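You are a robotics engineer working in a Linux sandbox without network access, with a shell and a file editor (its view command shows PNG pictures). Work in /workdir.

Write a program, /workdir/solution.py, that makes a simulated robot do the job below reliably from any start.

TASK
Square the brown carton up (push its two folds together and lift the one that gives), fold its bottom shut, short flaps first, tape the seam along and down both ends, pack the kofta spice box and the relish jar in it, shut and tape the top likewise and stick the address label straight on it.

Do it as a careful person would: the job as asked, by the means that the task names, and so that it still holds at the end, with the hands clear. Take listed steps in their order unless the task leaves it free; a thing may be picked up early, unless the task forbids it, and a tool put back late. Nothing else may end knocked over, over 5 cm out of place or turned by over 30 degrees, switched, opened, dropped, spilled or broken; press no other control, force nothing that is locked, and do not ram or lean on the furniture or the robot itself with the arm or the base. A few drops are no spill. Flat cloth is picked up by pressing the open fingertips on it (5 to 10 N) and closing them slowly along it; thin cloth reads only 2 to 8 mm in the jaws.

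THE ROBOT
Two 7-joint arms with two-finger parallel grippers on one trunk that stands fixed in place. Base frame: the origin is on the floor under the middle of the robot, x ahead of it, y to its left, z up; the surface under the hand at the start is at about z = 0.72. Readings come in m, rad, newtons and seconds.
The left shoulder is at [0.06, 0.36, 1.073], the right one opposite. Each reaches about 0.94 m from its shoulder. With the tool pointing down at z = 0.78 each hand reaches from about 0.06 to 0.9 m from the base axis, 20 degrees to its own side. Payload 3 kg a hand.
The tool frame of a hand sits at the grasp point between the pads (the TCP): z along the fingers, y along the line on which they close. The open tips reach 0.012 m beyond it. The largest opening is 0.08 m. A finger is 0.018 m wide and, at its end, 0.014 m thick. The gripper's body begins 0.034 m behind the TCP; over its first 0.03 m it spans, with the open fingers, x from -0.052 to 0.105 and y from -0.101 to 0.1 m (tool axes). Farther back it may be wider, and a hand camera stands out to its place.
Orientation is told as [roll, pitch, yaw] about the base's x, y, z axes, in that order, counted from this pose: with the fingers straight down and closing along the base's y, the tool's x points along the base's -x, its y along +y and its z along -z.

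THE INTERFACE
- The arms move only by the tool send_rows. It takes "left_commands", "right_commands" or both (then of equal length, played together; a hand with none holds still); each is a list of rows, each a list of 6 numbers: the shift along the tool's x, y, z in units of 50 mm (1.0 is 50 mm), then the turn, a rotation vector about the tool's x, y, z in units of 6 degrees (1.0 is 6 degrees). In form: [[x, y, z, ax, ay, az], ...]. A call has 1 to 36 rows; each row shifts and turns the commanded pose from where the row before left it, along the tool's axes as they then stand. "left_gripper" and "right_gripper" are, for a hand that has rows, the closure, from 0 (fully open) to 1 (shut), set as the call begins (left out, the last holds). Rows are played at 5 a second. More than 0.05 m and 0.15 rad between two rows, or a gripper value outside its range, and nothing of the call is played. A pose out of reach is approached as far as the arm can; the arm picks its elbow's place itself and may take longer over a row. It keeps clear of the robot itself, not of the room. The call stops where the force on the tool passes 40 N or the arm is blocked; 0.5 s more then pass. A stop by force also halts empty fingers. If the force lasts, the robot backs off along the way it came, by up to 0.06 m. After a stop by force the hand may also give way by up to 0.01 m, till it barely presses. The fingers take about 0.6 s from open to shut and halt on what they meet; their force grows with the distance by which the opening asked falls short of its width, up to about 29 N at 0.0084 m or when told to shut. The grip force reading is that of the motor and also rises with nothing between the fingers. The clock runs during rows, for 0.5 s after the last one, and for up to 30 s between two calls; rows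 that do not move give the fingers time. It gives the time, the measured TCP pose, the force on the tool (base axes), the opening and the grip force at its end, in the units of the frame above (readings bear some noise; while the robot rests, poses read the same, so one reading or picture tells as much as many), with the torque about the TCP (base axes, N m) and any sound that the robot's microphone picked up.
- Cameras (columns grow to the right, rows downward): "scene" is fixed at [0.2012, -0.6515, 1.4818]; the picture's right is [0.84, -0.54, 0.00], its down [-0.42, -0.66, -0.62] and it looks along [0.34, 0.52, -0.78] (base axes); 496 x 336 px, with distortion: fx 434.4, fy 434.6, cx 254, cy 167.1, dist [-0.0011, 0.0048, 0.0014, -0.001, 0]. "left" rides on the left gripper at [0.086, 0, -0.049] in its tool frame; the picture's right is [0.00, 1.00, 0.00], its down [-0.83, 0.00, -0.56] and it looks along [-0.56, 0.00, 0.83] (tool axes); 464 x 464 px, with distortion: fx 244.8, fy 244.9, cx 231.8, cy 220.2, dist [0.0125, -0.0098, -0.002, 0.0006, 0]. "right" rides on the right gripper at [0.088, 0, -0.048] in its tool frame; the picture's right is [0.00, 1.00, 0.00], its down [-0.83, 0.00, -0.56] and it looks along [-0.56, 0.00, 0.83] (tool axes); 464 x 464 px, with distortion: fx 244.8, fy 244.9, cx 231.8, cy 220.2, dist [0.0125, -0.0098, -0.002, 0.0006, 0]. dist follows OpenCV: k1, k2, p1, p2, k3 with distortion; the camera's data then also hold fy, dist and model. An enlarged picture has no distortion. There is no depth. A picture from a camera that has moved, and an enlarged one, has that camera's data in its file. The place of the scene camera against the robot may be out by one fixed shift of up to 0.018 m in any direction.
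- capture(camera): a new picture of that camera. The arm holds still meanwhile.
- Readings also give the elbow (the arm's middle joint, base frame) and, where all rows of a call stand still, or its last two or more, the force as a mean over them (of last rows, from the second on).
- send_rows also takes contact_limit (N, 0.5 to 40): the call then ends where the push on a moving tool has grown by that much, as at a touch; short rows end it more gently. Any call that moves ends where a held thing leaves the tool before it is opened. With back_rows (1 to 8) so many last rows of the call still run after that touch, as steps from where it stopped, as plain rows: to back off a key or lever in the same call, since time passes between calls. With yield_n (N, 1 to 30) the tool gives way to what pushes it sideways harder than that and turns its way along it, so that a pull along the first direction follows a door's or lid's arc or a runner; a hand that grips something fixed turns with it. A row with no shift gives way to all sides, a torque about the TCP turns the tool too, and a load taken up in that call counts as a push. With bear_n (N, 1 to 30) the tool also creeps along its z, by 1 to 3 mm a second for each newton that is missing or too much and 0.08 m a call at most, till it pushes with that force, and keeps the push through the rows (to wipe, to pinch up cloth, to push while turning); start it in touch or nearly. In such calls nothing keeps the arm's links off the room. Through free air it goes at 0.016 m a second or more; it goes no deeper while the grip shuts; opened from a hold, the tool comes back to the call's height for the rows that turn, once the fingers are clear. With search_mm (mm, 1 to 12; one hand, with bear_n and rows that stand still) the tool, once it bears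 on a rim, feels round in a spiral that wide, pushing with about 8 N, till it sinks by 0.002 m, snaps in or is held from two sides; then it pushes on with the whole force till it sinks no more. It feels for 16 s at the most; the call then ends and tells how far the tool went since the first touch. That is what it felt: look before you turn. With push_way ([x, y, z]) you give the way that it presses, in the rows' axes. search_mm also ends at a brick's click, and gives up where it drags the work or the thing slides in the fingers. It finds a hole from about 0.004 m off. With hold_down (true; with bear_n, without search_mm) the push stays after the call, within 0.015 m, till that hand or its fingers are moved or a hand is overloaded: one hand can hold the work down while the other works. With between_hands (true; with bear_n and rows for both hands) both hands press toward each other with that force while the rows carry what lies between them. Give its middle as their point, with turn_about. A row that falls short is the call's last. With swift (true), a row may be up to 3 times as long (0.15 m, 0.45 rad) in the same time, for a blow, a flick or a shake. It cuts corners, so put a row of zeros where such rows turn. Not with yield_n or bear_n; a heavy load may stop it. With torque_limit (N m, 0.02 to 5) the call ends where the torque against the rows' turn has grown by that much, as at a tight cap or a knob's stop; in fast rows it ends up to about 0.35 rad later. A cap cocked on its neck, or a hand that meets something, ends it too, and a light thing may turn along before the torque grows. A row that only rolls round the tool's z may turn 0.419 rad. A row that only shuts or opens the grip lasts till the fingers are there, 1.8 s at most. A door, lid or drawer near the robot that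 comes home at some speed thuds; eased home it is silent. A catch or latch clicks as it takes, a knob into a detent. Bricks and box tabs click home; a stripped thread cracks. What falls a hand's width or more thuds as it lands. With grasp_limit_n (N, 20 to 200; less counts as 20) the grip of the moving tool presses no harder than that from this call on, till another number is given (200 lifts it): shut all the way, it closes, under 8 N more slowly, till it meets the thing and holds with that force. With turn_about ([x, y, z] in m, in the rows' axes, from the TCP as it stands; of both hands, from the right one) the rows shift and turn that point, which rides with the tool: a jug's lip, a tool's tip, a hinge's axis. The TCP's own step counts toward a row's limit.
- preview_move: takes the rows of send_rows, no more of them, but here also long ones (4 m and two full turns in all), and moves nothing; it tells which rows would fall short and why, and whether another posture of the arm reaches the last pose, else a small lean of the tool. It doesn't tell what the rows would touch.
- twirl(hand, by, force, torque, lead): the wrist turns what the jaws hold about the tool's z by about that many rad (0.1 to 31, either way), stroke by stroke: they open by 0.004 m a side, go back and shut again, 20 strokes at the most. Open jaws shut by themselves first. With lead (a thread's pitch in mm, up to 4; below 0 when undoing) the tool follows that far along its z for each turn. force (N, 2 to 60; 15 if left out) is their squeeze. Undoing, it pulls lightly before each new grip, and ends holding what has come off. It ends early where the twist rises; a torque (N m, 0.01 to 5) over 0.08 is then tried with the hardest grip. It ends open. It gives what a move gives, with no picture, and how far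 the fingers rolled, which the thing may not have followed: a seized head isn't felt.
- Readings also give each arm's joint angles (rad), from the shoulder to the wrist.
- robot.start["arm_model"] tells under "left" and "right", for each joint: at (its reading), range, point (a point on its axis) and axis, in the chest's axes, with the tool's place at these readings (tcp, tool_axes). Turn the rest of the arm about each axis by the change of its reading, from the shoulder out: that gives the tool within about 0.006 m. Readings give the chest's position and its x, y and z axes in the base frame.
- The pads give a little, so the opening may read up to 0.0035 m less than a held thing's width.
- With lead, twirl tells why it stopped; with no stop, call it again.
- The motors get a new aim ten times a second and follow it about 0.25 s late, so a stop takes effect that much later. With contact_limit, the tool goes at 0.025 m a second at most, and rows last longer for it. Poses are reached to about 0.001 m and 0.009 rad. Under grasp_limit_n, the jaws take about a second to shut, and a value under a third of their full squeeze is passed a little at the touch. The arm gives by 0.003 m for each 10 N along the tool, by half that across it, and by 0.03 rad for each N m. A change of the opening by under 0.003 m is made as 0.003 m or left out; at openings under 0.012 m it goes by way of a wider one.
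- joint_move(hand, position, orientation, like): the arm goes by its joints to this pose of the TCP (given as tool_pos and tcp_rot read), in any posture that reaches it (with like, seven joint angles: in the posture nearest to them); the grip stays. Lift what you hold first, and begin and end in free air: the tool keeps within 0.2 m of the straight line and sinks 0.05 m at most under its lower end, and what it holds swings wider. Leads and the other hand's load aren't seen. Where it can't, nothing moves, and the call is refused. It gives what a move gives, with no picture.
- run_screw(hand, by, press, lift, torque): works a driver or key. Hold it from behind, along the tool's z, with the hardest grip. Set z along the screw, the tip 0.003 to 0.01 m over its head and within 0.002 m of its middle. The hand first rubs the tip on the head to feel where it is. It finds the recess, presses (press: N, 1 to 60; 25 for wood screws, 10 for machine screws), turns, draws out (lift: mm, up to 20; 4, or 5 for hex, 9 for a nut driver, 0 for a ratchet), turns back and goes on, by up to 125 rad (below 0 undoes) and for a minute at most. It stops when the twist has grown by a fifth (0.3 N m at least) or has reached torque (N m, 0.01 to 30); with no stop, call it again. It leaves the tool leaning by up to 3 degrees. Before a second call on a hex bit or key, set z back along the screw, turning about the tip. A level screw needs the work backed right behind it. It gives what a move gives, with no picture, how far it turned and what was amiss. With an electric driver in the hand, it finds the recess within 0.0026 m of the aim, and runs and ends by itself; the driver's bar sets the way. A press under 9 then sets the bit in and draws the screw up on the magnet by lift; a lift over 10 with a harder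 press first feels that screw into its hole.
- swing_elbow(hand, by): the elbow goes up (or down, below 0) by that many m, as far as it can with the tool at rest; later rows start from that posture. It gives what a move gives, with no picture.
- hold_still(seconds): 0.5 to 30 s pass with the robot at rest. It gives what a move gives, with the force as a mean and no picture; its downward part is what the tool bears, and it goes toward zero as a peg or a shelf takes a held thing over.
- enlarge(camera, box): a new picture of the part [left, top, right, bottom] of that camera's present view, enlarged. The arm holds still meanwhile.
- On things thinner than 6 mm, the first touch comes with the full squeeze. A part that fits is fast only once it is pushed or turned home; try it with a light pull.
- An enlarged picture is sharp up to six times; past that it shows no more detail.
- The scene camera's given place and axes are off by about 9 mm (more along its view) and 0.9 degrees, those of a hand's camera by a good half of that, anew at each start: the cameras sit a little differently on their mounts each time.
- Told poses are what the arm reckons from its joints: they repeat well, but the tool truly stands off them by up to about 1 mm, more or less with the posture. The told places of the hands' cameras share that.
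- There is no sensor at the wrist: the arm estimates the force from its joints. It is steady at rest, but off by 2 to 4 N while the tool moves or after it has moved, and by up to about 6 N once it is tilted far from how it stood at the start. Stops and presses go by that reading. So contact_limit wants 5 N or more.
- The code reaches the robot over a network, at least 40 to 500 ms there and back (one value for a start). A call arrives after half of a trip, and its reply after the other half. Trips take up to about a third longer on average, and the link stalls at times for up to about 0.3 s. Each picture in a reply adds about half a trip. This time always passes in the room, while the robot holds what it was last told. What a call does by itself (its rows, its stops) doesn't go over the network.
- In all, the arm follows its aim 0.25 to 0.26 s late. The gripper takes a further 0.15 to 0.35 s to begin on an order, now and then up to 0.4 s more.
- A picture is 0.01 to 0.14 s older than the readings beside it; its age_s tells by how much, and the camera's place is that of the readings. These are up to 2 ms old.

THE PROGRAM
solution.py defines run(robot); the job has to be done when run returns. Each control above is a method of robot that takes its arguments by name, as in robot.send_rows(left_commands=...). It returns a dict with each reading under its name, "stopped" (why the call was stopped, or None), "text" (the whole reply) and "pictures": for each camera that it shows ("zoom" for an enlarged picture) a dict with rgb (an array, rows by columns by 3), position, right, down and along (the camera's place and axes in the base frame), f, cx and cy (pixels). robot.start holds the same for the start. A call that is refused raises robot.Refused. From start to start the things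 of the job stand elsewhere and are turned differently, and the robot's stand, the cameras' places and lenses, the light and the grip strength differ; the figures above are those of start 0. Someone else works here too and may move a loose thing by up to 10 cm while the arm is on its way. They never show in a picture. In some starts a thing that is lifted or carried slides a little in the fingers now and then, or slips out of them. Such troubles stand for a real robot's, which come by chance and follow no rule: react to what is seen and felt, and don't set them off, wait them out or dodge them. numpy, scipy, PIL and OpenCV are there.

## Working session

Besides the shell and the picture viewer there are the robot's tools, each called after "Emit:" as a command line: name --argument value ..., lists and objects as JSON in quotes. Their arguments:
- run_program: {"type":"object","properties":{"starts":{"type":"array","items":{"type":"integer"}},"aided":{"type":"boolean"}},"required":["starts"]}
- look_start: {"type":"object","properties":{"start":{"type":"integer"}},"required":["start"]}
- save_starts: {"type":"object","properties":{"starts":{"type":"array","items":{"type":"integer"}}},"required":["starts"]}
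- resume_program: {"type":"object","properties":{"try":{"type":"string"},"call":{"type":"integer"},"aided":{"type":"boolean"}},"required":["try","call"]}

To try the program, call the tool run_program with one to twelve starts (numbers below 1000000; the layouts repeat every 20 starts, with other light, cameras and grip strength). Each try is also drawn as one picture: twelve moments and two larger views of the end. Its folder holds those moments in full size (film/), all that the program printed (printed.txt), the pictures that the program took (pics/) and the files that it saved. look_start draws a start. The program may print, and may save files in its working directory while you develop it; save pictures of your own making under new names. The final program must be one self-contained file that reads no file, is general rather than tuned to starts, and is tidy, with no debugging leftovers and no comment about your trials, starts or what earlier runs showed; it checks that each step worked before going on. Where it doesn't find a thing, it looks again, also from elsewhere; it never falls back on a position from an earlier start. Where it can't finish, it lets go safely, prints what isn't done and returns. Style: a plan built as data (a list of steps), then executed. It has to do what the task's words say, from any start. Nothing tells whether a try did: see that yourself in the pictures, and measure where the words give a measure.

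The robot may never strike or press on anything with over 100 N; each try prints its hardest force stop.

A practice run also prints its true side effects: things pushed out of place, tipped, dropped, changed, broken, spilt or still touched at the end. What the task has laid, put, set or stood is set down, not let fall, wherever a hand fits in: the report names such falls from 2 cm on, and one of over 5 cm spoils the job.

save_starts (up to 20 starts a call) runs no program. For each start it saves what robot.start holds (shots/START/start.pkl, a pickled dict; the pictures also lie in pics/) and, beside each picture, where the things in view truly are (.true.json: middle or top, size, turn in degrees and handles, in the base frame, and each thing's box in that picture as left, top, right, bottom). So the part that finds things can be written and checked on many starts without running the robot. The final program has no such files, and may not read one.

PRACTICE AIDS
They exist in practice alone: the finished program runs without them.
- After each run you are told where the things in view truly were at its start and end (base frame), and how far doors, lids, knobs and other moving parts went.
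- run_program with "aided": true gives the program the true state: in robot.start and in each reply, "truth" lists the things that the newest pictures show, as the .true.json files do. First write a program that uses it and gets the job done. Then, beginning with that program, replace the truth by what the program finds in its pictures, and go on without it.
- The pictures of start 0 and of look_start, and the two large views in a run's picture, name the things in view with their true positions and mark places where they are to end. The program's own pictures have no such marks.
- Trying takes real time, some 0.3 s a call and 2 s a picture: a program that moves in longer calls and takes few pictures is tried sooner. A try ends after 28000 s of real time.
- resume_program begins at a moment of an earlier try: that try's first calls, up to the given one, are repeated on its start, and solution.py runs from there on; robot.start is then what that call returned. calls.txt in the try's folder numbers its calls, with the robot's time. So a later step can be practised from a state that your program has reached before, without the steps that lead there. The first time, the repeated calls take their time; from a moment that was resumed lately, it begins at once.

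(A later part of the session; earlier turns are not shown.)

```bash
cd /workdir/dev && cat src/c_* src/d_*
```

```text
# ---------------------------------------------------------------- pictures

class View:
    """An undistorted hand-camera picture, with colours relative to the table's grey."""

    def __init__(self, picture, mount, grey=None):
        self.focal = vec(picture["f"], picture.get("fy", picture["f"]))
        self.middle = vec(picture["cx"], picture["cy"])
        lens = np.array([[self.focal[0], 0, self.middle[0]], [0, self.focal[1], self.middle[1]], [0, 0, 1]])
        rgb = cv2.undistort(np.ascontiguousarray(picture["rgb"]), lens, np.asarray(picture.get("dist", np.zeros(5))))
        self.size = vec(*rgb.shape[1::-1])
        self.told_place = np.asarray(picture["position"], float)
        self.told_axes = np.column_stack([picture["right"], picture["down"], picture["along"]])
        self.mount = mount
        self.grey = self.commonest_grey(rgb) if grey is None else grey
        self.rgb = rgb.astype(np.float32) / self.grey.astype(np.float32)
        r, g, b = np.moveaxis(cv2.GaussianBlur(self.rgb, (0, 0), 0.9) + 0.02, -1, 0)
        self.redness, self.yellowness, self.light = np.log(r / g), np.log(g / b), (r + g + b) / 3
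        self.free = np.ones(r.shape, bool)          # not hidden by the hand or anything in it

    @staticmethod
    def commonest_grey(rgb):
        pixels = cv2.blur(rgb, (5, 5))[:290:3, ::3].reshape(-1, 3).astype(float) + 1
        pixels = pixels[(np.ptp(pixels, axis=1) < 0.26 * pixels.max(1)) & (pixels[:, 0] < 1.1 * pixels[:, 2])]
        grey = np.median(pixels, axis=0)
        return np.median(pixels[np.abs(pixels / grey - 1).max(1) < 0.25], axis=0)

    def camera(self, mount=None):
        mount = self.mount if mount is None else mount
        return self.told_place + self.told_axes @ mount[:3], self.told_axes @ Rotation.from_rotvec(mount[3:]).as_matrix()

    def project(self, points, mount=None):
        place, axes = self.camera(mount)
        local = (points - place) @ axes
        return self.middle + self.focal * local[..., :2] / np.maximum(local[..., 2:], 0.01)

    def silhouette(self, faces, grow=0):
        mask = np.zeros(self.light.shape, np.uint8)
        for face in faces:
            if ((face - self.told_place) @ self.told_axes[:, 2]).min() > 0.015:
                cv2.fillConvexPoly(mask, np.rint(self.project(face) * 16).astype(np.int32), 1, shift=4)
        if grow:
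            mask = (cv2.dilate if grow > 0 else cv2.erode)(mask, np.ones((2 * abs(grow) + 1,) * 2, np.uint8))
        return mask > 0

    def hide(self, blocks):
        self.free &= ~self.silhouette([face for block in blocks for face in block.faces()], 3)

    def sample(self, image, points):
        """The image's values at points in space; NaN where the view doesn't show them."""
        pixels = np.clip(self.project(points), -9, 9999).astype(np.float32)
        shown = np.where(self.free, image, np.nan).astype(np.float32)
        return cv2.remap(shown, pixels[..., 0], pixels[..., 1], cv2.INTER_LINEAR, borderValue=np.nan)

    def share(self, mask, faces):
        """The part of the faces' picture that the mask covers."""
        region = self.silhouette(faces) & self.free
        return mask[region].mean() if region.sum() > 12 else np.nan

    @property
    def neutral(self):
        return (np.abs(self.redness) < 0.08) & (np.abs(self.yellowness) < 0.11)

    @property
    def table(self):
        return self.neutral & (self.light > 0.6) & (self.light < 1.3)

    @property
    def card(self):
        return (self.redness > 0.11) & (self.redness < 0.31) & (self.yellowness > 0.14) & (self.yellowness < 0.46)

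    @property
    def brown(self):
        return (self.redness > 0.1) & (self.redness < 0.65) & (self.yellowness > 0.12)

    @property
    def yellow(self):
        glare = (self.light > 1.4) & (self.yellowness > 0.33)
        return (self.redness > -0.05) & (self.redness < 0.55) & ((self.yellowness > 0.56) & (self.light > 0.75) | glare)

    @property
    def red(self):
        return (self.redness > 0.42) & (self.yellowness < 0.45 * self.redness)

    @property
    def white(self):
        return (self.light > 1.5) & (np.abs(self.redness) < 0.15) & (np.abs(self.yellowness) < 0.2)

    @property
    def pale(self):
        return (self.light > 1.22) & (np.abs(self.redness) < 0.13) & (np.abs(self.yellowness) < 0.22)

    @property
    def warm(self):
        return (self.redness > 0.09) & (self.redness + self.yellowness > 0.18)

    @property
    def ribbed(self):
        """How much the picture looks like the cut edge of corrugated card."""
        level = np.log(self.rgb[..., 0] + 0.05)
        detail = np.abs(cv2.GaussianBlur(level, (0, 0), 0.7) - cv2.GaussianBlur(level, (0, 0), 2.5))
        return np.clip(cv2.GaussianBlur(detail * self.brown, (0, 0), 1.5) / 0.12, 0, 1)

    @property
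    def warmth(self):
        return self.rgb[..., 0] - self.rgb[..., 2]


class Outline(NamedTuple):
    """How a thing stands out: its faces from its parameters, and (signal, inside, outside) from a view."""
    faces: Callable
    contrast: Callable


class EdgeMatch:
    """Points on an outline's silhouette, each paired with the nearest fitting edge in one view."""

    def __init__(self, view, outline, values, reach):
        self.view, self.outline = view, outline
        faces = outline.faces(values)
        covered = view.silhouette(faces)
        ends, parts, normals, first = [], [], [], 0
        for face in faces:
            corners = view.project(face)
            for k, corner in enumerate(corners):
                step = corners[(k + 1) % len(face)] - corner
                length = np.linalg.norm(step)
                if 1.5 < length < 1500:
                    normal = vec(step[1], -step[0]) / length
                    normal *= np.sign(normal @ (corner - corners.mean(0)))
                    count = max(1, int(length / 5))
                    parts += list((np.arange(count) + 0.5) / count)
                    ends += [(first + k, first + (k + 1) % len(face))] * count
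                    normals += [normal] * count
            first += len(face)
        self.ends, self.parts = np.array(ends, int).reshape(-1, 2), np.array(parts)[:, None]
        self.normals = np.array(normals).reshape(-1, 2)
        self.targets = view.project(self.points(faces))
        self.keep((self.targets > 4).all(1) & (self.targets < view.size - 5).all(1))
        self.keep(~self.look(covered, vec(1.8))[:, 0] & ~self.look(covered, vec(4))[:, 0]
                  & self.look(view.free, vec(-3, 3)).all(1))
        self.expected = len(self.parts)

        signal, inside, outside = outline.contrast(view)
        steps = np.arange(-reach - 1, reach + 1.1, 0.5)
        fall = -gaussian_filter1d(self.look(signal, steps), 1.6, axis=1, order=1, mode="nearest")
        fits = self.look(inside & view.free, steps - 2.5) & self.look(outside & view.free, steps + 2.5)
        fits &= (fall > np.roll(fall, 1, 1)) & (fall >= np.roll(fall, -1, 1)) & (np.abs(steps) <= reach) & (fall > 0.008)
        best = np.clip(np.argmax(fits * fall / (1 + np.abs(steps) / reach), axis=1), 1, len(steps) - 2)
        before, peak, after = (fall[np.arange(len(best)), best + k] for k in (-1, 0, 1))
        offsets = steps[best] + 0.25 * (after - before) / np.maximum(2 * peak - before - after, 1e-9)
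        self.targets = self.targets + self.normals * offsets[:, None]
        self.keep(fits.any(1))

    def keep(self, chosen):
        self.ends, self.parts, self.normals, self.targets = (
            a[chosen] for a in (self.ends, self.parts, self.normals, self.targets))

    def look(self, image, steps):
        pixels = self.targets[:, None] + self.normals[:, None] * steps[None, :, None]
        return map_coordinates(image, [pixels[..., 1], pixels[..., 0]], order=int(image.dtype != bool), mode="nearest")

    def points(self, faces):
        corners = np.concatenate(faces)
        return corners[self.ends[:, 0]] * (1 - self.parts) + corners[self.ends[:, 1]] * self.parts

    def misses(self, faces, mount=None):
        return ((self.view.project(self.points(faces), mount) - self.targets) * self.normals).sum(1)


def fit_outline(views, outline, guess, spread, reaches=(12, 7, 4, 2.5, 2.5)):
    """Parameters that lay the outline on the views' edges, and the part of it that found its edge."""
    guess, spread = np.asarray(guess, float), np.asarray(spread, float)
    steps = np.zeros(len(guess))
    for reach in reaches:
        matches = [EdgeMatch(view, outline, guess + steps * spread, reach) for view in views]

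        def misses(s):
            faces = outline.faces(guess + s * spread)
            return np.concatenate([match.misses(faces) for match in matches] + [s])
        result = least_squares(misses, steps, loss="cauchy", f_scale=reach / 4, max_nfev=8)
        steps = result.x
    found = (np.abs(result.fun[:-len(steps)]) < 1.2).sum()
    return guess + steps * spread, found / max(20, sum(match.expected for match in matches))


def fit_mount(views, things):
    """The camera's offset on its mount (shift, turn) that makes its views of the things agree."""
    spread = np.concatenate([vec(0.005, 0.005, 0.005, 0.008, 0.008, 0.008)] + [vec(0.05, 0.05, 20)] * len(things))
    guess = np.concatenate([views[0].mount] + [place for _, place in things])
    steps = np.zeros(len(guess))
    for reach in (12, 8, 5, 3, 2.5):
        values = guess + steps * spread
        for view in views:
            view.mount = values[:6]
        matches = [[EdgeMatch(view, outline, place, reach) for view in views]
                   for (outline, _), place in zip(things, values[6:].reshape(-1, 3))]

        def misses(s):
            trial = guess + s * spread
            shapes = [outline.faces(place) for (outline, _), place in zip(things, trial[6:].reshape(-1, 3))]
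            return np.concatenate([m.misses(faces, trial[:6]) for row, faces in zip(matches, shapes) for m in row] + [s])
        steps = least_squares(misses, steps, loss="cauchy", f_scale=reach / 4, max_nfev=8).x
    for view in views:
        view.mount = (guess + steps * spread)[:6]
    return views[0].mount


class Chart:
    """A grid over a level area, to lay views on."""

    def __init__(self, xs, ys, cell):
        self.cell = cell
        self.grid = np.stack(np.meshgrid(np.arange(*xs, cell), np.arange(*ys, cell), [0.0], indexing="ij"), -1)[:, :, 0]

    def mean(self, views, colour, z):
        """How much of the colour the views show on the level z; NaN where none shows it."""
        layers = np.array([view.sample(colour(view), self.grid + Z * z) for view in views])
        count = np.isfinite(layers).sum(0)
        return np.where(count > 0, np.nansum(layers, 0) / np.maximum(count, 1), np.nan)

    def best_place(self, chart, faces, yaws, rim=0.008):
        """The place where the flat shape is best filled and least surrounded by the charted colour."""
        half = int((max(np.abs(face[:, :2]).max() for face in faces(Place(0, 0))) * 1.5 + rim) / self.cell)
        chart = np.nan_to_num(chart.astype(np.float32), nan=0.25)
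        best = (-np.inf, None)
        for yaw in yaws:
            shape = np.zeros((2 * half + 1,) * 2, np.uint8)
            for face in faces(Place(0, 0, yaw)):
                cv2.fillConvexPoly(shape, np.rint((face[:, 1::-1] / self.cell + half) * 16).astype(np.int32), 1, shift=4)
            ring = cv2.dilate(shape, np.ones((3, 3), np.uint8), iterations=int(np.ceil(rim / self.cell))) - shape
            score = cv2.filter2D(chart, -1, (shape / shape.sum() - 0.7 * ring / ring.sum()).astype(np.float32),
                                 borderType=cv2.BORDER_REPLICATE)
            top = np.unravel_index(score.argmax(), score.shape)
            if score[top] > best[0]:
                best = (score[top], Place(*self.grid[top][:2], yaw))
        return best[1], best[0]


# ---------------------------------------------------------------- shapes of the things

RIGHT_SIDE, FAR_END, LEFT_SIDE, NEAR_END = range(4)
OPEN, SHUT = (0, 0, 0, 0), (90, 90, 90, 90)      # flap angles, in that order
GUN_ROLLER = vec(0.1412, -0.0502, 0)             # gun axes: handle to nose, towards the blade, up when it lies
GUN_ROLL = vec(0.036, 0.009, 0)
GUN_HANDLE = ((-0.153, -0.019), (-0.0282, -0.0062), (-0.015, 0.015))
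GUN_Z, ROLLER_RADIUS, ROLL_RADIUS, HUB_RADIUS, ROLL_HALF = TABLE + 0.029, 0.0123, 0.0535, 0.037, 0.025
LEAFLET_WIDTH, LEAFLET_HEIGHT, LEAFLET_LEAN = 0.42, 0.32, 35


def hand_blocks(pose, opening=0.0, whole=True):
    """The gripper, and with `whole` its camera and wrist too, as boxes."""
    gap = opening / 2
    spans = [((-0.02, 0.02), (-0.102, 0.102), (-0.105 if whole else -0.06, -0.034))]
    for s in (-1, 1):
        spans += [((-0.01, 0.01), sorted((s * gap, s * (gap + 0.015))), (-0.008, TIP)),
                  ((-0.011, 0.011), sorted((s * (gap + 0.002), s * (gap + 0.027))), (-0.036, -0.008))]
    if whole:
        spans += [((-0.052, -0.02), (-0.017, 0.017), (-0.08, -0.045)), ((0.078, 0.115), (-0.016, 0.016), (-0.083, -0.05)),
                  ((0.02, 0.09), (-0.01, 0.01), (-0.13, -0.083)), ((-0.046, 0.046), (-0.046, 0.046), (-0.27, -0.105))]
    return [Block.spanning(pose.p, pose.R, *span) for span in spans]


def tube_faces(origin, along, across, tube, shear, lower, upper):
    """Both faces of the four walls and eight flaps; the origin is the middle of the first wall's inner face."""
    slant = WIDTH * (along * cos(shear) + across * sin(shear))
    start = origin - along * LENGTH / 2
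    ring = [start, start + along * LENGTH, start + along * LENGTH + slant, start + slant, start]
    sense = np.cross(along, across)
    faces = []
    for k in range(4):
        span = ring[k + 1] - ring[k]
        way = unit(span)
        out = np.cross(way, sense)
        half = HEIGHT / 2 - SHORT_DROP * (k % 2)
        gap = way * (0.003 if k % 2 else 0.001)
        middle = ring[k] + out * CARD / 2
        for side in (-CARD / 2, CARD / 2):
            faces.append(quad(middle + out * side - tube * half, span, tube * 2 * half))
            for end, angle in ((-tube, lower[k]), (tube, upper[k])):
                normal = out * cos(angle) + end * sin(angle)
                faces.append(quad(middle + end * half + gap + normal * side, span - 2 * gap,
                                  FLAP * (end * cos(angle) - out * sin(angle))))
    return faces


def lying_faces(values):
    """The carton on a long wall: that wall's place, then how far it is opened."""
    place = Place(*values[:3])
    shear = values[3] if len(values) > 3 else 2.0
    return tube_faces(place.at(z=TABLE + CARD), place.along, Z, place.across, shear, OPEN, OPEN)


def standing_faces(values, rim):
    """The carton with its upper hinges at `rim`: place, angle between the walls, the four upper flaps."""
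    place, shear = Place(*values[:3]), values[3]
    origin = place.at(-WIDTH / 2 * cos(shear), -WIDTH / 2 * sin(shear), rim - HEIGHT / 2)
    return tube_faces(origin, place.along, place.across, Z, shear, OPEN if rim == RIM_INVERTED else SHUT, values[4:8])


def label_faces(values, z=LABEL_Z):
    place = Place(*values[:3])
    return [quad(place.at(-LABEL_LENGTH / 2, -LABEL_WIDTH / 2, z), place.along * LABEL_LENGTH, place.across * LABEL_WIDTH)]


def leaflet_faces(place):
    """The leaflet's foot, as it shows on a chart of the table."""
    return [quad(place.at(0, -LEAFLET_WIDTH / 2), place.across * LEAFLET_WIDTH, place.along * 0.04)]


def lid_faces(values):
    return [disc(vec(values[0], values[1], TABLE + JAR_HEIGHT - drop), JAR_RADIUS - inset)
            for drop, inset in ((0, 0.001), (0.006, 0), (0.012, 0))]


def gun_faces(centre, axes, handle=GUN_HANDLE):
    """The gun's red parts: handle and hub."""
    hub = centre + disc(GUN_ROLL + Z * ROLL_HALF, HUB_RADIUS, 28) @ axes.T
    return Block.spanning(centre, axes, *handle).faces() + [hub]


def blocks_of(name, place):
    """A thing on the table (of the carton, its flat state) as boxes to keep clear of."""
    if name == "carton":
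        return [Block.standing(place, (-0.112, 0.262), (-0.127, 0.127), (0, 0.013))]
    if name == "jar":
        return [Block.standing(place.shifted(0, 0, yaw), (-0.026, 0.026), (-0.014, 0.014), (0, JAR_HEIGHT))
                for yaw in (0, 60, 120)]
    if name == "box":
        return [Block(place.at(z=TABLE + BOX_SIZE[2] / 2), place.axes, BOX_SIZE / 2)]
    if name == "gun":
        roll = place.shifted(*GUN_ROLL[:2])
        return ([Block.standing(roll.shifted(0, 0, yaw), (-0.054, 0.054), (-0.023, 0.023), (0, 0.058)) for yaw in (0, 45, 90, 135)]
                + [Block.standing(place, *GUN_HANDLE[:2], (0, 0.045)), Block.standing(place, (0.08, 0.155), (-0.063, -0.015), (0, 0.056))])
    if name == "label":
        return [Block.standing(place, (-0.033, 0.086), (-0.06, 0.06), (0, 0.075)),
                Block.standing(place, (-0.057, -0.033), (-0.038, 0.038), (0.06, 0.076))]
    axes = turn(place.across, LEAFLET_LEAN) @ place.axes
    return [Block.spanning(place.at(), axes, (0, 0.05), (-LEAFLET_WIDTH / 2, LEAFLET_WIDTH / 2), (0, LEAFLET_HEIGHT))]


def standing_block(place, rim, splay):
    half = SIDE + FLAP * sin(max(0, splay))
    return Block.standing(place, (-END, END), (-half, half), (0, rim + FLAP - TABLE))


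def block_faces(name, place):
    return [face for block in blocks_of(name, place) for face in block.faces()]


def card_contrast(view):
    return view.warmth, view.brown, view.neutral


def filled(mask, size):
    return cv2.morphologyEx(mask.astype(np.uint8), cv2.MORPH_CLOSE, np.ones((size, size), np.uint8)) > 0


LYING = Outline(lying_faces, card_contrast)
LABEL = Outline(label_faces, lambda v: (v.rgb.min(2), v.white, ~v.white))
JAR = Outline(lid_faces, lambda v: (v.rgb[..., 1] - v.rgb[..., 2], v.yellow, ~v.yellow))
BOX = Outline(lambda values: block_faces("box", Place(*values)), lambda v: (v.warmth, v.warm, v.neutral))
GUN = Outline(lambda values: gun_faces(Place(*values).at(z=GUN_Z), Place(*values).axes),
              lambda v: (v.rgb[..., 0] - 2 * v.rgb[..., 1] + 0.8 * v.rgb[..., 2], v.red, ~v.red))


class Looks(NamedTuple):
    """How to search for a thing: its shape and colour, the level that shows it, the yaws it may have."""
    faces: Callable
    colour: Callable
    z: float
    yaws: range
    least_score: float
    outline: Outline = None


LOOKS = {
    "carton": Looks(lying_faces, lambda v: v.card, TABLE + 0.008, range(-140, -39, 4), 0.5, LYING),
    "label": Looks(label_faces, lambda v: filled(v.white, 7), LABEL_Z, range(-60, 61, 6), 0.45, LABEL),
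    "leaflet": Looks(leaflet_faces, lambda v: filled(v.pale & v.free, 25), TABLE + 0.01, range(-24, 25, 2), 0.3),
    "jar": Looks(lid_faces, lambda v: v.yellow, TABLE + JAR_HEIGHT - 0.003, range(1), 0.45, JAR),
    "box": Looks(BOX.faces, lambda v: filled(v.warm, 7), TABLE + 0.03, range(0, 180, 10), 0.45, BOX),
    "gun": Looks(GUN.faces, lambda v: v.red, TABLE + 0.05, range(-90, 91, 5), 0.45, GUN),
}


def find(name, views, near=None, others=(), roughly=False):
    """The thing's place in the views, leaving the faces of other things aside; None if it isn't there."""
    looks = LOOKS[name]
    large = name in ("carton", "leaflet")
    span = 0.42 if large or name == "gun" else 0.2
    xs, ys = ((0.15, 1.05), (-0.95, 0.65)) if near is None else np.add.outer(near[:2], (-span, span))
    chart = Chart(xs, ys, 0.006 if large else 0.003)
    colour = chart.mean(views, lambda v: looks.colour(v) & ~v.silhouette(others, 1), looks.z)
    for _ in range(4):
        place, score = chart.best_place(colour, looks.faces, looks.yaws)
        if score < looks.least_score:
            break
        if roughly or looks.outline is None:
            return place
        values, found = fit_outline(views, looks.outline, place, (0.02, 0.02, 10), (7, 4, 2.5, 2.5))
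        if found > 0.4:
            return Place(*values)
        colour[np.hypot(chart.grid[..., 0] - place.x, chart.grid[..., 1] - place.y) < 0.035] = 0
    return None


def fit_standing(views, rim, guess, shear, flaps):
    """Place, wall angle and upper flap angles of the standing carton, and how well they fit the views."""
    outline = Outline(lambda values: standing_faces(values, rim), card_contrast)
    gains = [view.free * (2.0 * view.brown - 1) for view in views]
    ribs = [view.ribbed for view in views]

    def refined(values, *reaches):
        return fit_outline(views, outline, values, (0.02, 0.02, 8, 8 if shear < 85 else 1.5, 3, 3, 3, 3), reaches)

    def evidence(values, k):
        faces = outline.faces(values)
        inner, outer = faces[6 * k + 2], faces[6 * k + 5]
        edge = np.linspace(inner[2] + outer[2], inner[3] + outer[3], 60)[None] / 2
        return sum(gain[view.silhouette(faces)].sum() / 4000 + np.nansum(view.sample(rib, edge)) / 60
                   for view, gain, rib in zip(views, gains, ribs))

    values = vec(*guess, shear, *flaps)
    for reaches in ((20, 12, 7, 4), (7, 4)):
        values, _ = refined(values, *reaches)
        for k in range(0 if flaps is SHUT else 4):
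            values = max((np.where(np.arange(8) == 4 + k, angle, values) for angle in range(-70, 93, 2)),
                         key=lambda trial: evidence(trial, k))
    return refined(values, 5, 3, 2.5)


def tape_shows(views, carton, rim):
    """Whether tape, which is redder than the card, lies all along the seam and down both ends."""
    def excess(view, line):
        tape, card = (np.nanmean(view.sample(view.redness, np.array([line + carton.across * a for a in offsets])), 0)
                      for offsets in ((-0.01, 0.01), (-0.05, 0.05)))
        return np.nan_to_num(tape - card)

    seam = np.linspace(carton.at(-0.1, 0, rim), carton.at(0.1, 0, rim), 40)
    ends = [np.linspace(carton.at(end * END, 0, rim - 0.008), carton.at(end * END, 0, rim - 0.035), 10) for end in (1, -1)]
    stretches = [np.max([excess(view, seam) for view in views], 0), *map(excess, views, ends)]
    return all((stretch > 0.035).mean() > 0.85 for stretch in stretches)


def interior(views, carton):
    """The inside of the upright carton, as each view shows it."""
    points = placed(Chart((-0.1, 0.1), (-0.07, 0.07), 0.002).grid, carton) + Z * (TABLE + 0.045)
    return np.log(np.array([[view.sample(channel, points) for channel in np.moveaxis(view.rgb, -1, 0)] for view in views]) + 0.05)


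def changed_area(before, after):
    change = np.abs(np.nan_to_num(after - before)).max(1) > 0.33
    return max(cv2.erode(part.astype(np.uint8), np.ones((4, 4), np.uint8)).sum() for part in change) * 0.002 ** 2


def find_table(views):
    """The table's front left corner, with `along` pointing away from the front edge."""
    chart = Chart((0.2, 0.8), (-0.7, 0.75), 0.004)
    grey = chart.mean(views, lambda v: v.table, TABLE)
    points, grey = chart.grid[np.isfinite(grey)], grey[np.isfinite(grey)]

    def sharpest_rise(positions, values):
        bins = ((positions - positions.min()) / chart.cell).astype(int)
        profile = np.bincount(bins, values) / np.maximum(np.bincount(bins), 20)
        rise = gaussian_filter1d(profile, 2, order=1, mode="nearest") * (np.cumsum(profile) < 8)
        return rise.max(), positions.min() + chart.cell * (rise.argmax() + 0.5)

    (_, front), yaw = max((sharpest_rise(points @ heading(yaw), grey), yaw) for yaw in np.arange(-12, 12.1, 0.5))
    strip = np.abs(points @ heading(yaw) - front - 0.16) < 0.14
    _, left = sharpest_rise(points[strip] @ heading(yaw - 90), grey[strip])
    return Place(*(heading(yaw) * front + heading(yaw - 90) * left)[:2], yaw)
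```

```bash
cd /workdir/dev && cat src/h_* src/j_* src/k_*
```

```text
# ---------------------------------------------------------------- what is where

KEEPER = {"carton": "right", "gun": "right", "leaflet": "right", "label": "left", "jar": "left", "box": "left"}
PARK = {"left": Pose(vec(0.40, 0.25, 1.08), hand_axes(heading(135))),
        "right": Pose(vec(0.45, -0.52, 1.08), hand_axes(heading(-135)))}
PARK_JOINTS = {"left": [0.31, -0.61, 0.0, 2.63, 0.0, 1.12, -0.47], "right": [-0.39, -0.39, 0.0, 2.45, 0.0, 1.08, -1.18]}
ASIDE = Pose(vec(0.3, 0.68, 1.1), hand_axes(-X))       # the left hand, while the right works on its side


class Job:
    """The arms, and what their cameras have shown so far."""

    def __init__(self, robot):
        self.arms = Arms(robot)
        self.mounts = {hand: np.zeros(6) for hand in HANDS}
        self.greys = dict.fromkeys(HANDS)
        self.table = None
        self.places, self.shapes = {}, {}          # of the things on the table
        self.spots = {}                            # where the carton is to be squared, stood up and worked on
        self.needed = None                         # points of the room that this takes
        self.rim = None                            # height of the carton's upper hinges, once it stands
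        self.shear, self.flaps = 2.0, OPEN         # the angle between its walls, and those of its upper flaps
        self.inside = None                         # how it looked inside when the last thing had been packed
        self.seen_done = set()                     # the things found, the seams taped, the things packed, the label stuck
        self.held = None                           # what is held, by which hand, and a pose to set it down in

    @property
    def carton(self):
        return self.places["carton"]

    def flap(self, which):
        return Flap.of(self.carton, self.rim, which, self.flaps[which])

    def note(self, name, place, shape=None):
        self.places[name], self.shapes[name] = place, shape or blocks_of(name, place)

    def blocks_besides(self, *names):
        return [block for name, shape in self.shapes.items() if name not in names for block in shape]

    def table_margin(self, points):
        """How far the points lie inside the table's front and left edges."""
        return (((points - self.table.at()) @ self.table.axes)[..., :2] * (1, -1)).min()

    def untwist(self):
        """Brings the elbows back on top, where they keep clear of each other."""
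        twisted = [hand for hand in HANDS if self.arms.twist(hand) > 40]
        if twisted:
            self.arms.rise()
            self.arms.fly_both([PARK[hand] for hand in HANDS])
        for hand in twisted:
            self.arms.take_posture(hand, PARK_JOINTS[hand])

    def look(self, hand):
        view = View(self.arms.picture(hand), self.mounts[hand], self.greys[hand])
        self.greys[hand] = view.grey
        for each in HANDS:
            view.hide(hand_blocks(self.arms.pose(each), self.arms.width(each), whole=each != hand))
        return view

    def look_from(self, hand, pose):
        self.arms.fly(hand, pose, rest=1)
        return self.look(hand)

    def seek(self, name, views=(), near=None, roughly=False):
        """Finds a thing in the views; failing that, from one lookout after another."""
        hand = KEEPER[name]
        side = 1 if hand == "left" else -1
        lookouts = [viewpoint(vec(x, y * side - 0.1, 1.17), vec(x + 0.12, y * side - 0.1, TABLE), 0)
                    for x, y in ((0.36, 0.2), (0.58, 0.2), (0.55, 0.42), (0.36, 0.42))]
        others = [face for block in self.blocks_besides(name) for face in block.faces()]
        place = find(name, views, near, others, roughly) if views else None
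        for lookout in lookouts:
            if place is None:
                self.arms.rise()
                self.arms.fly_both([lookout if each == hand else PARK[each] for each in HANDS], rest=1)
                place = find(name, [self.look(hand)], None, others, roughly)
        require(place, f"the {name} is nowhere to be seen")
        self.note(name, place)
        return place

    def confirm(self, name, hand):
        """Places the thing more exactly from close by. If it has been moved, looks for it and gives up the move."""
        before = self.places[name]
        values, found = fit_outline([self.look(hand)], LOOKS[name].outline, before, (0.01, 0.01, 5), (20, 12, 7, 4, 2.5))
        if found < 0.25 or before.distance(Place(*values)) > 0.012:
            self.arms.rise(hand, rest=1)
            self.seek(name, [self.look(hand)], near=before)
            raise Trouble(f"the {name} is not where it was")
        self.note(name, Place(*values))

    def watch(self, target, yaws=(135, -105)):
        """A view of the target from either side."""
        self.arms.rise(height=target[2] + 0.12)
        self.arms.fly_both([Pose(target + heading(yaw) * 0.17 + Z * 0.23, hand_axes(heading(yaw))) for yaw in yaws],
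                           grips=(0, 0), rest=1)
        return [self.look(hand) for hand in HANDS]

    def measure_lying(self, guess, shear):
        """Places the carton that lies on its side, and finds how far it is opened."""
        views = self.watch(guess.at(z=TABLE + 0.17))
        values, found = max((fit_outline(views, LYING, (*guess, start), (0.03, 0.03, 10, 15), (20, 12, 7, 4, 2.5))
                             for start in (shear, 55, 20)), key=lambda fit: fit[1])
        require(found > 0.3, "the carton doesn't lie as expected")
        place, self.shear = Place(*values[:3]), values[3]
        self.note("carton", place, [Block.standing(place, (-0.115, 0.15), (-0.127, 0.127), (0, 0.16))])

    def measure_standing(self, flaps=None, guess=None, views=None):
        """Places the standing carton, and finds the angles of its walls and upper flaps. Returns the views."""
        guess, flaps = guess or self.carton, self.flaps if flaps is None else flaps
        views = views or self.watch(guess.at(z=self.rim))
        values, found = fit_standing(views, self.rim, guess, self.shear, flaps)
        if found < 0.5:
            chart = Chart(guess.x + vec(-0.3, 0.3), guess.y + vec(-0.3, 0.3), 0.005)
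            rough, _ = chart.best_place(chart.mean(views, lambda v: v.card, self.rim - 0.02) ** 2,
                                        lambda p: [quad(p.at(-END, -SIDE), p.along * 2 * END, p.across * 2 * SIDE)],
                                        guess.yaw + np.arange(-40, 41, 8))
            values, found = max((values, found), fit_standing(views, self.rim, rough, self.shear, flaps), key=lambda fit: fit[1])
        require(found > 0.3, "the carton doesn't stand as expected")
        place, self.shear, self.flaps = Place(*values[:3]), values[3], values[4:]
        self.note("carton", place, [standing_block(place, self.rim, -min(self.flaps))])
        return views

    def find_carton(self):
        if self.rim:
            self.measure_standing()
        elif self.shear > 6:
            self.measure_lying(self.carton, self.shear)
        else:
            middle = self.carton.at(0.075)
            middle[0] = min(middle[0], 0.68)
            self.arms.rise()
            self.seek("carton", [self.look_from("right", viewpoint(middle + vec(-0.11, 0, 0.36), middle, 0))], near=self.carton)


def survey(job):
    """Finds all things, and from several views of two of them, how the cameras sit on their mounts."""
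    arms = job.arms
    job.shapes.clear()
    arms.fly_both([viewpoint(vec(0.42, y, 1.2), vec(0.56, y, TABLE), 0) for y in (0.12, -0.4)], grips=(0, 0), rest=1)
    views = {hand: [job.look(hand)] for hand in HANDS}
    carton = job.seek("carton", views["left"] + views["right"], roughly=True)
    label = job.seek("label", views["left"], roughly=True)
    for hand, side, target in (("right", 1, carton.at(0.075)), ("left", -1, (carton.at(-0.1) + label.at()) / 2)):
        target[0] = min(target[0], 0.66)
        for yaw, offset in ((0, vec(-0.12, 0.02, 0.33)), (90, vec(-0.03, -0.11, 0.36)), (160, vec(0.06, -0.05, 0.36))):
            views[hand].append(job.look_from(hand, viewpoint(target + offset * (1, side, 1), target, yaw * side)))
        arms.fly(hand, PARK[hand])
        job.mounts[hand] = fit_mount(views[hand], [(LYING, carton), (LABEL, label)])
    job.table = find_table(views["left"] + views["right"])
    for name in ("carton", "label", "gun", "leaflet", "jar", "box"):
        job.seek(name, views["left"] + views["right"] if name == "leaflet" else views[KEEPER[name]])
    job.seen_done.add("survey")

# ---------------------------------------------------------------- steps: making room

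def choose_spots(job):
    """Picks the places where the carton is squared, stood up and worked on: in reach and clear of what must stay."""
    fixed = job.blocks_besides("carton", "jar", "box")
    flat, sweep = job.carton, squaring_room()
    sheet = underside(face_points(lying_faces(Place(0, 0))))

    def for_squaring(place):
        left, right = zip(*[squaring(drifted(place, angle), angle, 0) for angle in (2, 90, 137)])
        pinch = roof_pinch(place.shifted(DRIFT), 88)
        reach = min(reach_margin("left", [*left[:2], pinch, lifted_by_roof(pinch, place)[-1]]), reach_margin("right", right))
        support = job.table_margin(np.array([place.at(along, -HEIGHT / 2) for along in (-0.12, 0.27)])) - 0.02
        way = clearance(placed(sheet, Place(*(vec(*place) + flat) / 2)), fixed) + 0.012
        return min(clearance(placed(sweep, place), fixed), reach, support, way, 0.015) - 0.03 * place.distance(flat)

    def for_standing(place):
        reach = reach_margin("left", [Flap.of(place, RIM_INVERTED, LEFT_SIDE).pinch(-1).raised(0.05)])
        support = job.table_margin(place.at()) - 0.14
        return min(clearance(placed(stand, place), fixed), reach, support, 0.025) - 0.02 * place.distance(work)

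    def for_working(place):
        reach = min(reach_margin("right", taping_extremes(place, RIM_INVERTED) + taping_extremes(place, RIM_UPRIGHT)),
                    reach_margin("left", [astride_seam(place, RIM_INVERTED, 0.05).raised(0.13)]))
        support = job.table_margin(place.at()) - 0.12
        room = clearance(place.at(z=0) + rooms[place.yaw], fixed)
        return min(room, reach, support, 0.02) - 0.0004 * place.yaw - 0.02 * abs(place.y + 0.16)

    rooms, stand = {yaw: working_room(yaw) for yaw in (15, 20, 25, 30)}, standing_room()
    work = max((Place(*p) for p in product(np.arange(0.45, 0.6, 0.01), np.arange(-0.25, -0.07, 0.015), rooms)), key=for_working)
    job.spots = {
        "square": max((flat.shifted(*shift) for shift in product(np.arange(-8, 9) * 0.015, np.arange(-12, 4) * 0.015)), key=for_squaring),
        "stand": max((Place(x, y, -90) for x, y in product(np.arange(0.44, 0.62, 0.02), np.arange(-0.24, 0, 0.02))), key=for_standing),
        "work": work, "flat": flat}
    job.needed = underside(placed(sweep, job.spots["square"]), placed(sheet, flat), placed(stand, job.spots["stand"]),
                           placed(sheet, Place(*(vec(*job.spots["square"]) + flat) / 2)), work.at(z=0) + rooms[work.yaw])


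def grasp_margin(name, hand, pose, blocks):
    """The room and reach that a hand has to spare when it takes the thing in that pose."""
    reach = reach_margin(hand, [pose, pose.raised(0.2)])
    return reach if reach < -0.01 else min(reach, 0.025, clearance(hand_points([pose], OPENING[name]), blocks))


def best_grasp(job, name, hand, poses):
    """The easiest of the poses, and its margin."""
    margins = [grasp_margin(name, hand, pose, job.blocks_besides(name)) for pose in poses]
    efforts = [0.00004 * abs(twist_and_lean(hand, pose)[0] - (60 if hand == "right" else -70))
               + 0.1 * np.linalg.norm(pose.p - job.places[name].at()) for pose in poses]
    best = np.argmax(np.subtract(margins, efforts))
    return poses[best], margins[best]


def handy(job, name, place):
    """The margin with which the right hand can take the thing from that place when the carton stands open."""
    blocks = job.blocks_besides(name, "box", "carton") + [standing_block(job.carton if job.rim else job.spots["work"], RIM_UPRIGHT, 50)]
    return max(grasp_margin(name, "right", pose, blocks) for pose in packing_grasps(name, place)[::2 if name == "jar" else 1])


def take(job, name, hand, grasps):
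    """Looks at the thing from just above, takes it and lifts it. Returns the grasp."""
    arms = job.arms
    pose, margin = best_grasp(job, name, hand, grasps(name, job.places[name]))
    require(margin > -0.008, f"the {hand} hand can't get at the {name}")
    arms.rise(hand)
    arms.fly(hand, pose.at_height(1.03), pose.raised(0.14), grip=1 - OPENING[name] / 0.08, rest=1)
    for height in (0.06, 0.0):
        job.confirm(name, hand)
        pose = min(grasps(name, job.places[name]), key=lambda other: np.abs(other.R - pose.R).sum() + 10 * np.linalg.norm(other.p - pose.p))
        touched = arms.go(hand, pose.raised(height), rest=1, **({} if height else {"contact_limit": 12}))
        require(not touched, f"the hand met something on its way down to the {name}")
    job.held = (name, hand, pose)
    arms.go(hand, grip=1, rest=4)
    del job.shapes[name]
    require(abs(arms.width(hand) - THICKNESS[name]) < 0.007, f"the {name} is not properly between the fingers")
    if name == "gun":
        measure_gun_grip(job)
    arms.go(hand, pose.raised(0.03), step=0.015)
    return pose


def set_down(job, pose):
    """Lowers what is held until it stands, and lets go."""
    arms, (name, hand, _) = job.arms, job.held
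    job.held = (name, hand, pose)
    if arms.aim[hand].p[2] > pose.p[2] + 0.025:
        arms.go(hand, pose.raised(0.02), step=0.03)
    with suppress(Trouble):
        arms.go(hand, pose.raised(-0.002), contact_limit=8)
    arms.go(hand, grip=1 - OPENING[name] / 0.08, rest=4)
    job.held = None


def relocate(job, name):
    """Moves the jar or the box out of the way, if possible to where the right hand gets at it."""
    arms, others = job.arms, job.blocks_besides(name)
    fellow = job.places["box" if name == "jar" else "jar"]

    def freedom(place):
        points = np.concatenate([block.points(0.03) for block in blocks_of(name, place)])
        return min(clearance(job.needed, blocks_of(name, place)), clearance(points, others), job.table_margin(points) - 0.02,
                   place.distance(fellow) - 0.13, 0.025)

    def releases(spot):
        turns = [turn(Z, spot.yaw - start.yaw + yaw) for yaw in range(0, 360, 60 if name == "jar" else 180)]
        return [Pose(spot.at() + T @ (grasp.p - start.at()), T @ grasp.R) for T in turns]

    def worth(spot):
        room = max(grasp_margin(name, hand, pose, others) for pose in releases(spot))
        return 3 * min(room, 0.012) + np.clip(handy(job, name, spot), 0, 0.02) - 0.02 * spot.distance(start)

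    spots = [Place(*p) for p in product(np.arange(0.34, 0.72, 0.03), np.arange(0.0, 0.46, 0.03), (0,) if name == "jar" else (0, 45, 90, 135))]
    spots = [spot for spot in spots if freedom(spot) > 0.02] or [max(spots, key=freedom)]
    hand = max(HANDS, key=lambda hand: min(best_grasp(job, name, hand, moving_grasps(name, job.places[name]))[1], 0.006))
    arms.rise()
    arms.fly_both([PARK["left"] if hand == "left" else ASIDE, PARK["right"]])
    grasp = take(job, name, hand, moving_grasps)
    start = job.places[name]
    spot = max(spots, key=worth)
    pose, _ = best_grasp(job, name, hand, releases(spot))
    lift = 0.095 if clearance(hand_points(glide(hand, grasp, pose), 0.08) + Z * 0.04, job.shapes["carton"]) > 0.01 else 0.21
    arms.go(hand, grasp.raised(lift), step=0.03)
    arms.fly(hand, pose.raised(lift), step=0.035)
    job.places[name] = spot
    set_down(job, pose)
    arms.go(hand, pose.raised(0.14), rest=1)
    job.seek(name, [job.look(hand)], near=spot)
    arms.rise(hand)


def misplaced(job, name):
    """Whether the thing stands in the way, or where it can't be taken for packing."""
    in_the_way = not job.rim and clearance(job.needed, job.shapes[name]) < 0.012
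    return in_the_way or handy(job, name, job.places[name]) < 0.006


def arrange(job, name):
    """Moves the thing if it is misplaced; before the box, the jar if that stands close to it."""
    if name == "box" and misplaced(job, "box") and job.places["jar"].distance(job.places["box"]) < 0.125:
        relocate(job, "jar")
    if misplaced(job, name):
        relocate(job, name)


def room_is_clear(job):
    planned = job.spots and min(job.carton.distance(job.spots[spot]) for spot in ("flat", "square")) < 0.03
    return job.shear > 6 or planned and min(clearance(job.needed, job.shapes[name]) for name in ("jar", "box")) > 0.006


def clear_room(job):
    """Decides where the work is to be done, and puts the jar and the box aside where needed."""
    choose_spots(job)
    arrange(job, "jar")
    arrange(job, "box")
    job.arms.fly_both([PARK[hand] for hand in HANDS])

# ---------------------------------------------------------------- steps: erecting the carton

def slide_flat(job):
    """Drags the flat carton, under the right fingertips, to where there is room to square it."""
    arms, flat, goal = job.arms, job.carton, job.spots["square"]
    press = tip_at(flat.at(0.075, 0, TABLE + 2 * CARD), hand_axes(-flat.across))
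    arms.rise()
    arms.fly("right", press.raised(0.2), grip=0, rest=1)
    job.confirm("carton", "right")
    arms.go("right", press.raised(0.02))
    arms.go("right", press.raised(-0.003), step=0.006, rest=1)
    arms.go("right", press.moved(goal.at() - flat.at()).raised(-0.003), step=0.012, rest=1)
    job.note("carton", goal)
    job.find_carton()


def square_up(job):
    """Pushes the two folds together, lifts the one that gives and bends it past square, so that it stays."""
    arms, flat, start = job.arms, job.carton, job.shear
    lying = flat.shifted(DRIFT)

    def opening(angle):
        push = np.interp(angle, (4, 12, 20, 30, 45), (0.013, 0.009, 0.006, 0.004, 0.003))
        return squaring(drifted(flat, angle), angle, push, np.interp(angle, (20, 60, 85), (0, -0.001, -0.003)))

    def bearing_down(angle):
        return squaring(lying, angle, 0.003, np.interp(angle, (95, 120, 137), (-0.006, -0.003, -0.001)))[1]

    beside = squaring(flat, start, -0.008)
    arms.rise()
    arms.fly_both([pose.at_height(0.98) for pose in beside], [pose.raised(0.04) for pose in beside], grips=(0.3, 0.3), rest=1)
    values, found = fit_outline([job.look(hand) for hand in HANDS], LYING, (*flat, start), (0.01, 0.01, 5, 1), (20, 12, 7, 4))
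    require(found > 0.25 and flat.distance(Place(*values[:3])) < 0.01, "the carton is not where it was")
    require(not arms.go_both(beside, contact_limit=10), "a finger came down on the flat carton")
    job.shear = 20
    arms.go_both(opening(start), step=0.003, rest=2)
    arms.go_both(*[opening(angle) for angle in (*np.arange(3, 20, 1.5), *np.arange(21, 91, 3)) if angle > start], step=0.01)
    arms.go("right", bearing_down(84), step=0.002, rest=1)
    left = arms.aim["left"].moved(-flat.along * 0.025)
    arms.go("left", left, step=0.005)
    arms.go("left", left.moved(Z * 0.3 - flat.along * 0.05))
    arms.go("right", *map(bearing_down, np.linspace(87, 136, 17)), step=0.01, rest=2)
    arms.go("right", *[squaring(lying, angle, 0.002, 0.001)[1] for angle in np.linspace(133, 88, 12)], step=0.012)
    arms.go("right", arms.aim["right"].moved(flat.along * 0.02 + Z * 0.08))
    job.measure_lying(lying, 88)


def stand_up(job):
    """Lifts the lying carton by a flap, so that it swings bottom up, and stands it on its top flaps."""
    arms, lying = job.arms, job.carton
    pinch = roof_pinch(lying, job.shear)
    before = pinch.moved(-lying.across * 0.04)
    arms.fly_both([before.raised(0.13), PARK["right"]], (before, None), grips=(0.5, 0))
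    arms.go("left", pinch, step=0.015, rest=1)
    arms.go("left", pinch.raised(0.015), grip=1, step=0.003, rest=1)
    require(arms.width("left") > 0.0012, "the fingers missed the flap")
    rest = Flap.of(job.spots["stand"], RIM_INVERTED, LEFT_SIDE).pinch(-1)
    job.held = ("carton", "left", rest)
    arms.go("left", *lifted_by_roof(pinch, lying), step=0.015, spin=5)
    arms.fly("left", rest.raised(0.04), step=0.02, spin=6)
    set_down(job, rest)
    job.rim, job.shear = RIM_INVERTED, 77
    job.measure_standing(guess=job.spots["stand"])


def fold_short_flaps_together(job):
    """Both hands fold the bottom's short flaps in at once, which also trues the carton."""
    arms = job.arms
    flaps = job.flap(NEAR_END), job.flap(FAR_END)

    def pushing(angle, gap=0.0):
        radius = np.interp(angle, (20, 45, 90, 120), (0.06, 0.04, 0.029, 0.031))
        return [flap.on_face(angle, radius, hand_axes(flap.out, lean=55), gap=gap) for flap in flaps]

    ready = pushing(0, 0.03)
    arms.fly_both([Pose(pose.p + Z * 0.1 + flap.out * 0.03, hand_axes(flap.out, lean=30)) for pose, flap in zip(ready, flaps)],
                  ready, grips=(1, 1))
    arms.go_both(*map(pushing, np.arange(0, 121, 5)), step=0.01, rest=3)
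    arms.go_both(*map(pushing, (95, 70, 40)), step=0.015)
    arms.go_both([arms.aim[hand].moved(Z * 0.05 + flap.out * 0.05) for hand, flap in zip(HANDS, flaps)])
    job.shear = 88
    job.measure_standing((0, 60, 0, 60))


def turn_to_work(job):
    """Lifts the carton by a long flap and sets it down where the tape gun can run along it."""
    arms, goal = job.arms, job.spots["work"]
    flap = max(job.flap(RIGHT_SIDE), job.flap(LEFT_SIDE), key=lambda flap: flap.out @ (Y - X))
    pinch, rest = flap.pinch(1), Flap.of(goal, RIM_INVERTED, LEFT_SIDE, flap.angle).pinch(1)
    arms.fly_both([pinch.raised(0.07), PARK["right"]], grips=(0.6, 0))
    arms.go("left", pinch, step=0.02)
    arms.go("left", grip=1, rest=4)
    require(arms.width("left") > 0.0012, "the fingers missed the flap")
    job.held = ("carton", "left", rest)
    arms.go("left", pinch.raised(0.03), step=0.012)
    arms.fly("left", rest.raised(0.03), step=0.015, spin=5)
    set_down(job, rest)
    job.measure_standing(guess=goal)


def at_work_place(job):
    goal = job.spots["work"]
    return job.carton.distance(goal) < 0.015 and abs(job.carton.yaw - goal.yaw) < 6 or min(job.flaps[::2]) > 20


def turn_over(job):
    """Both hands squeeze the carton and turn it upright, in two quarter turns."""
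    arms, goal = job.arms, job.spots["work"]
    turns = flip_turns(job.carton, goal)
    ready = squeezing(turns[0][0], -90, -0.015)
    arms.fly_both([pose.raised(0.2) for pose in ready], ready, grips=(0.4, 0.4))
    for start, end, corner in turns:
        first, *turning, last = quarter_turn(start, end, corner)
        arms.go_both(squeezing(start, -90, -0.015))
        arms.go_both(first, step=0.006, rest=1)
        arms.go_both(*turning, step=0.018, spin=7)
        arms.go_both(last, step=0.004, rest=1)
        arms.go_both(squeezing(end, 0, -0.015), step=0.01)
    job.rim = RIM_UPRIGHT
    arms.go_both(*[[pose.at_height(1.05) for pose in squeezing(end, roll, -0.045)] for roll in (0, -30, -60, -90)])
    job.measure_standing(OPEN, goal)
```

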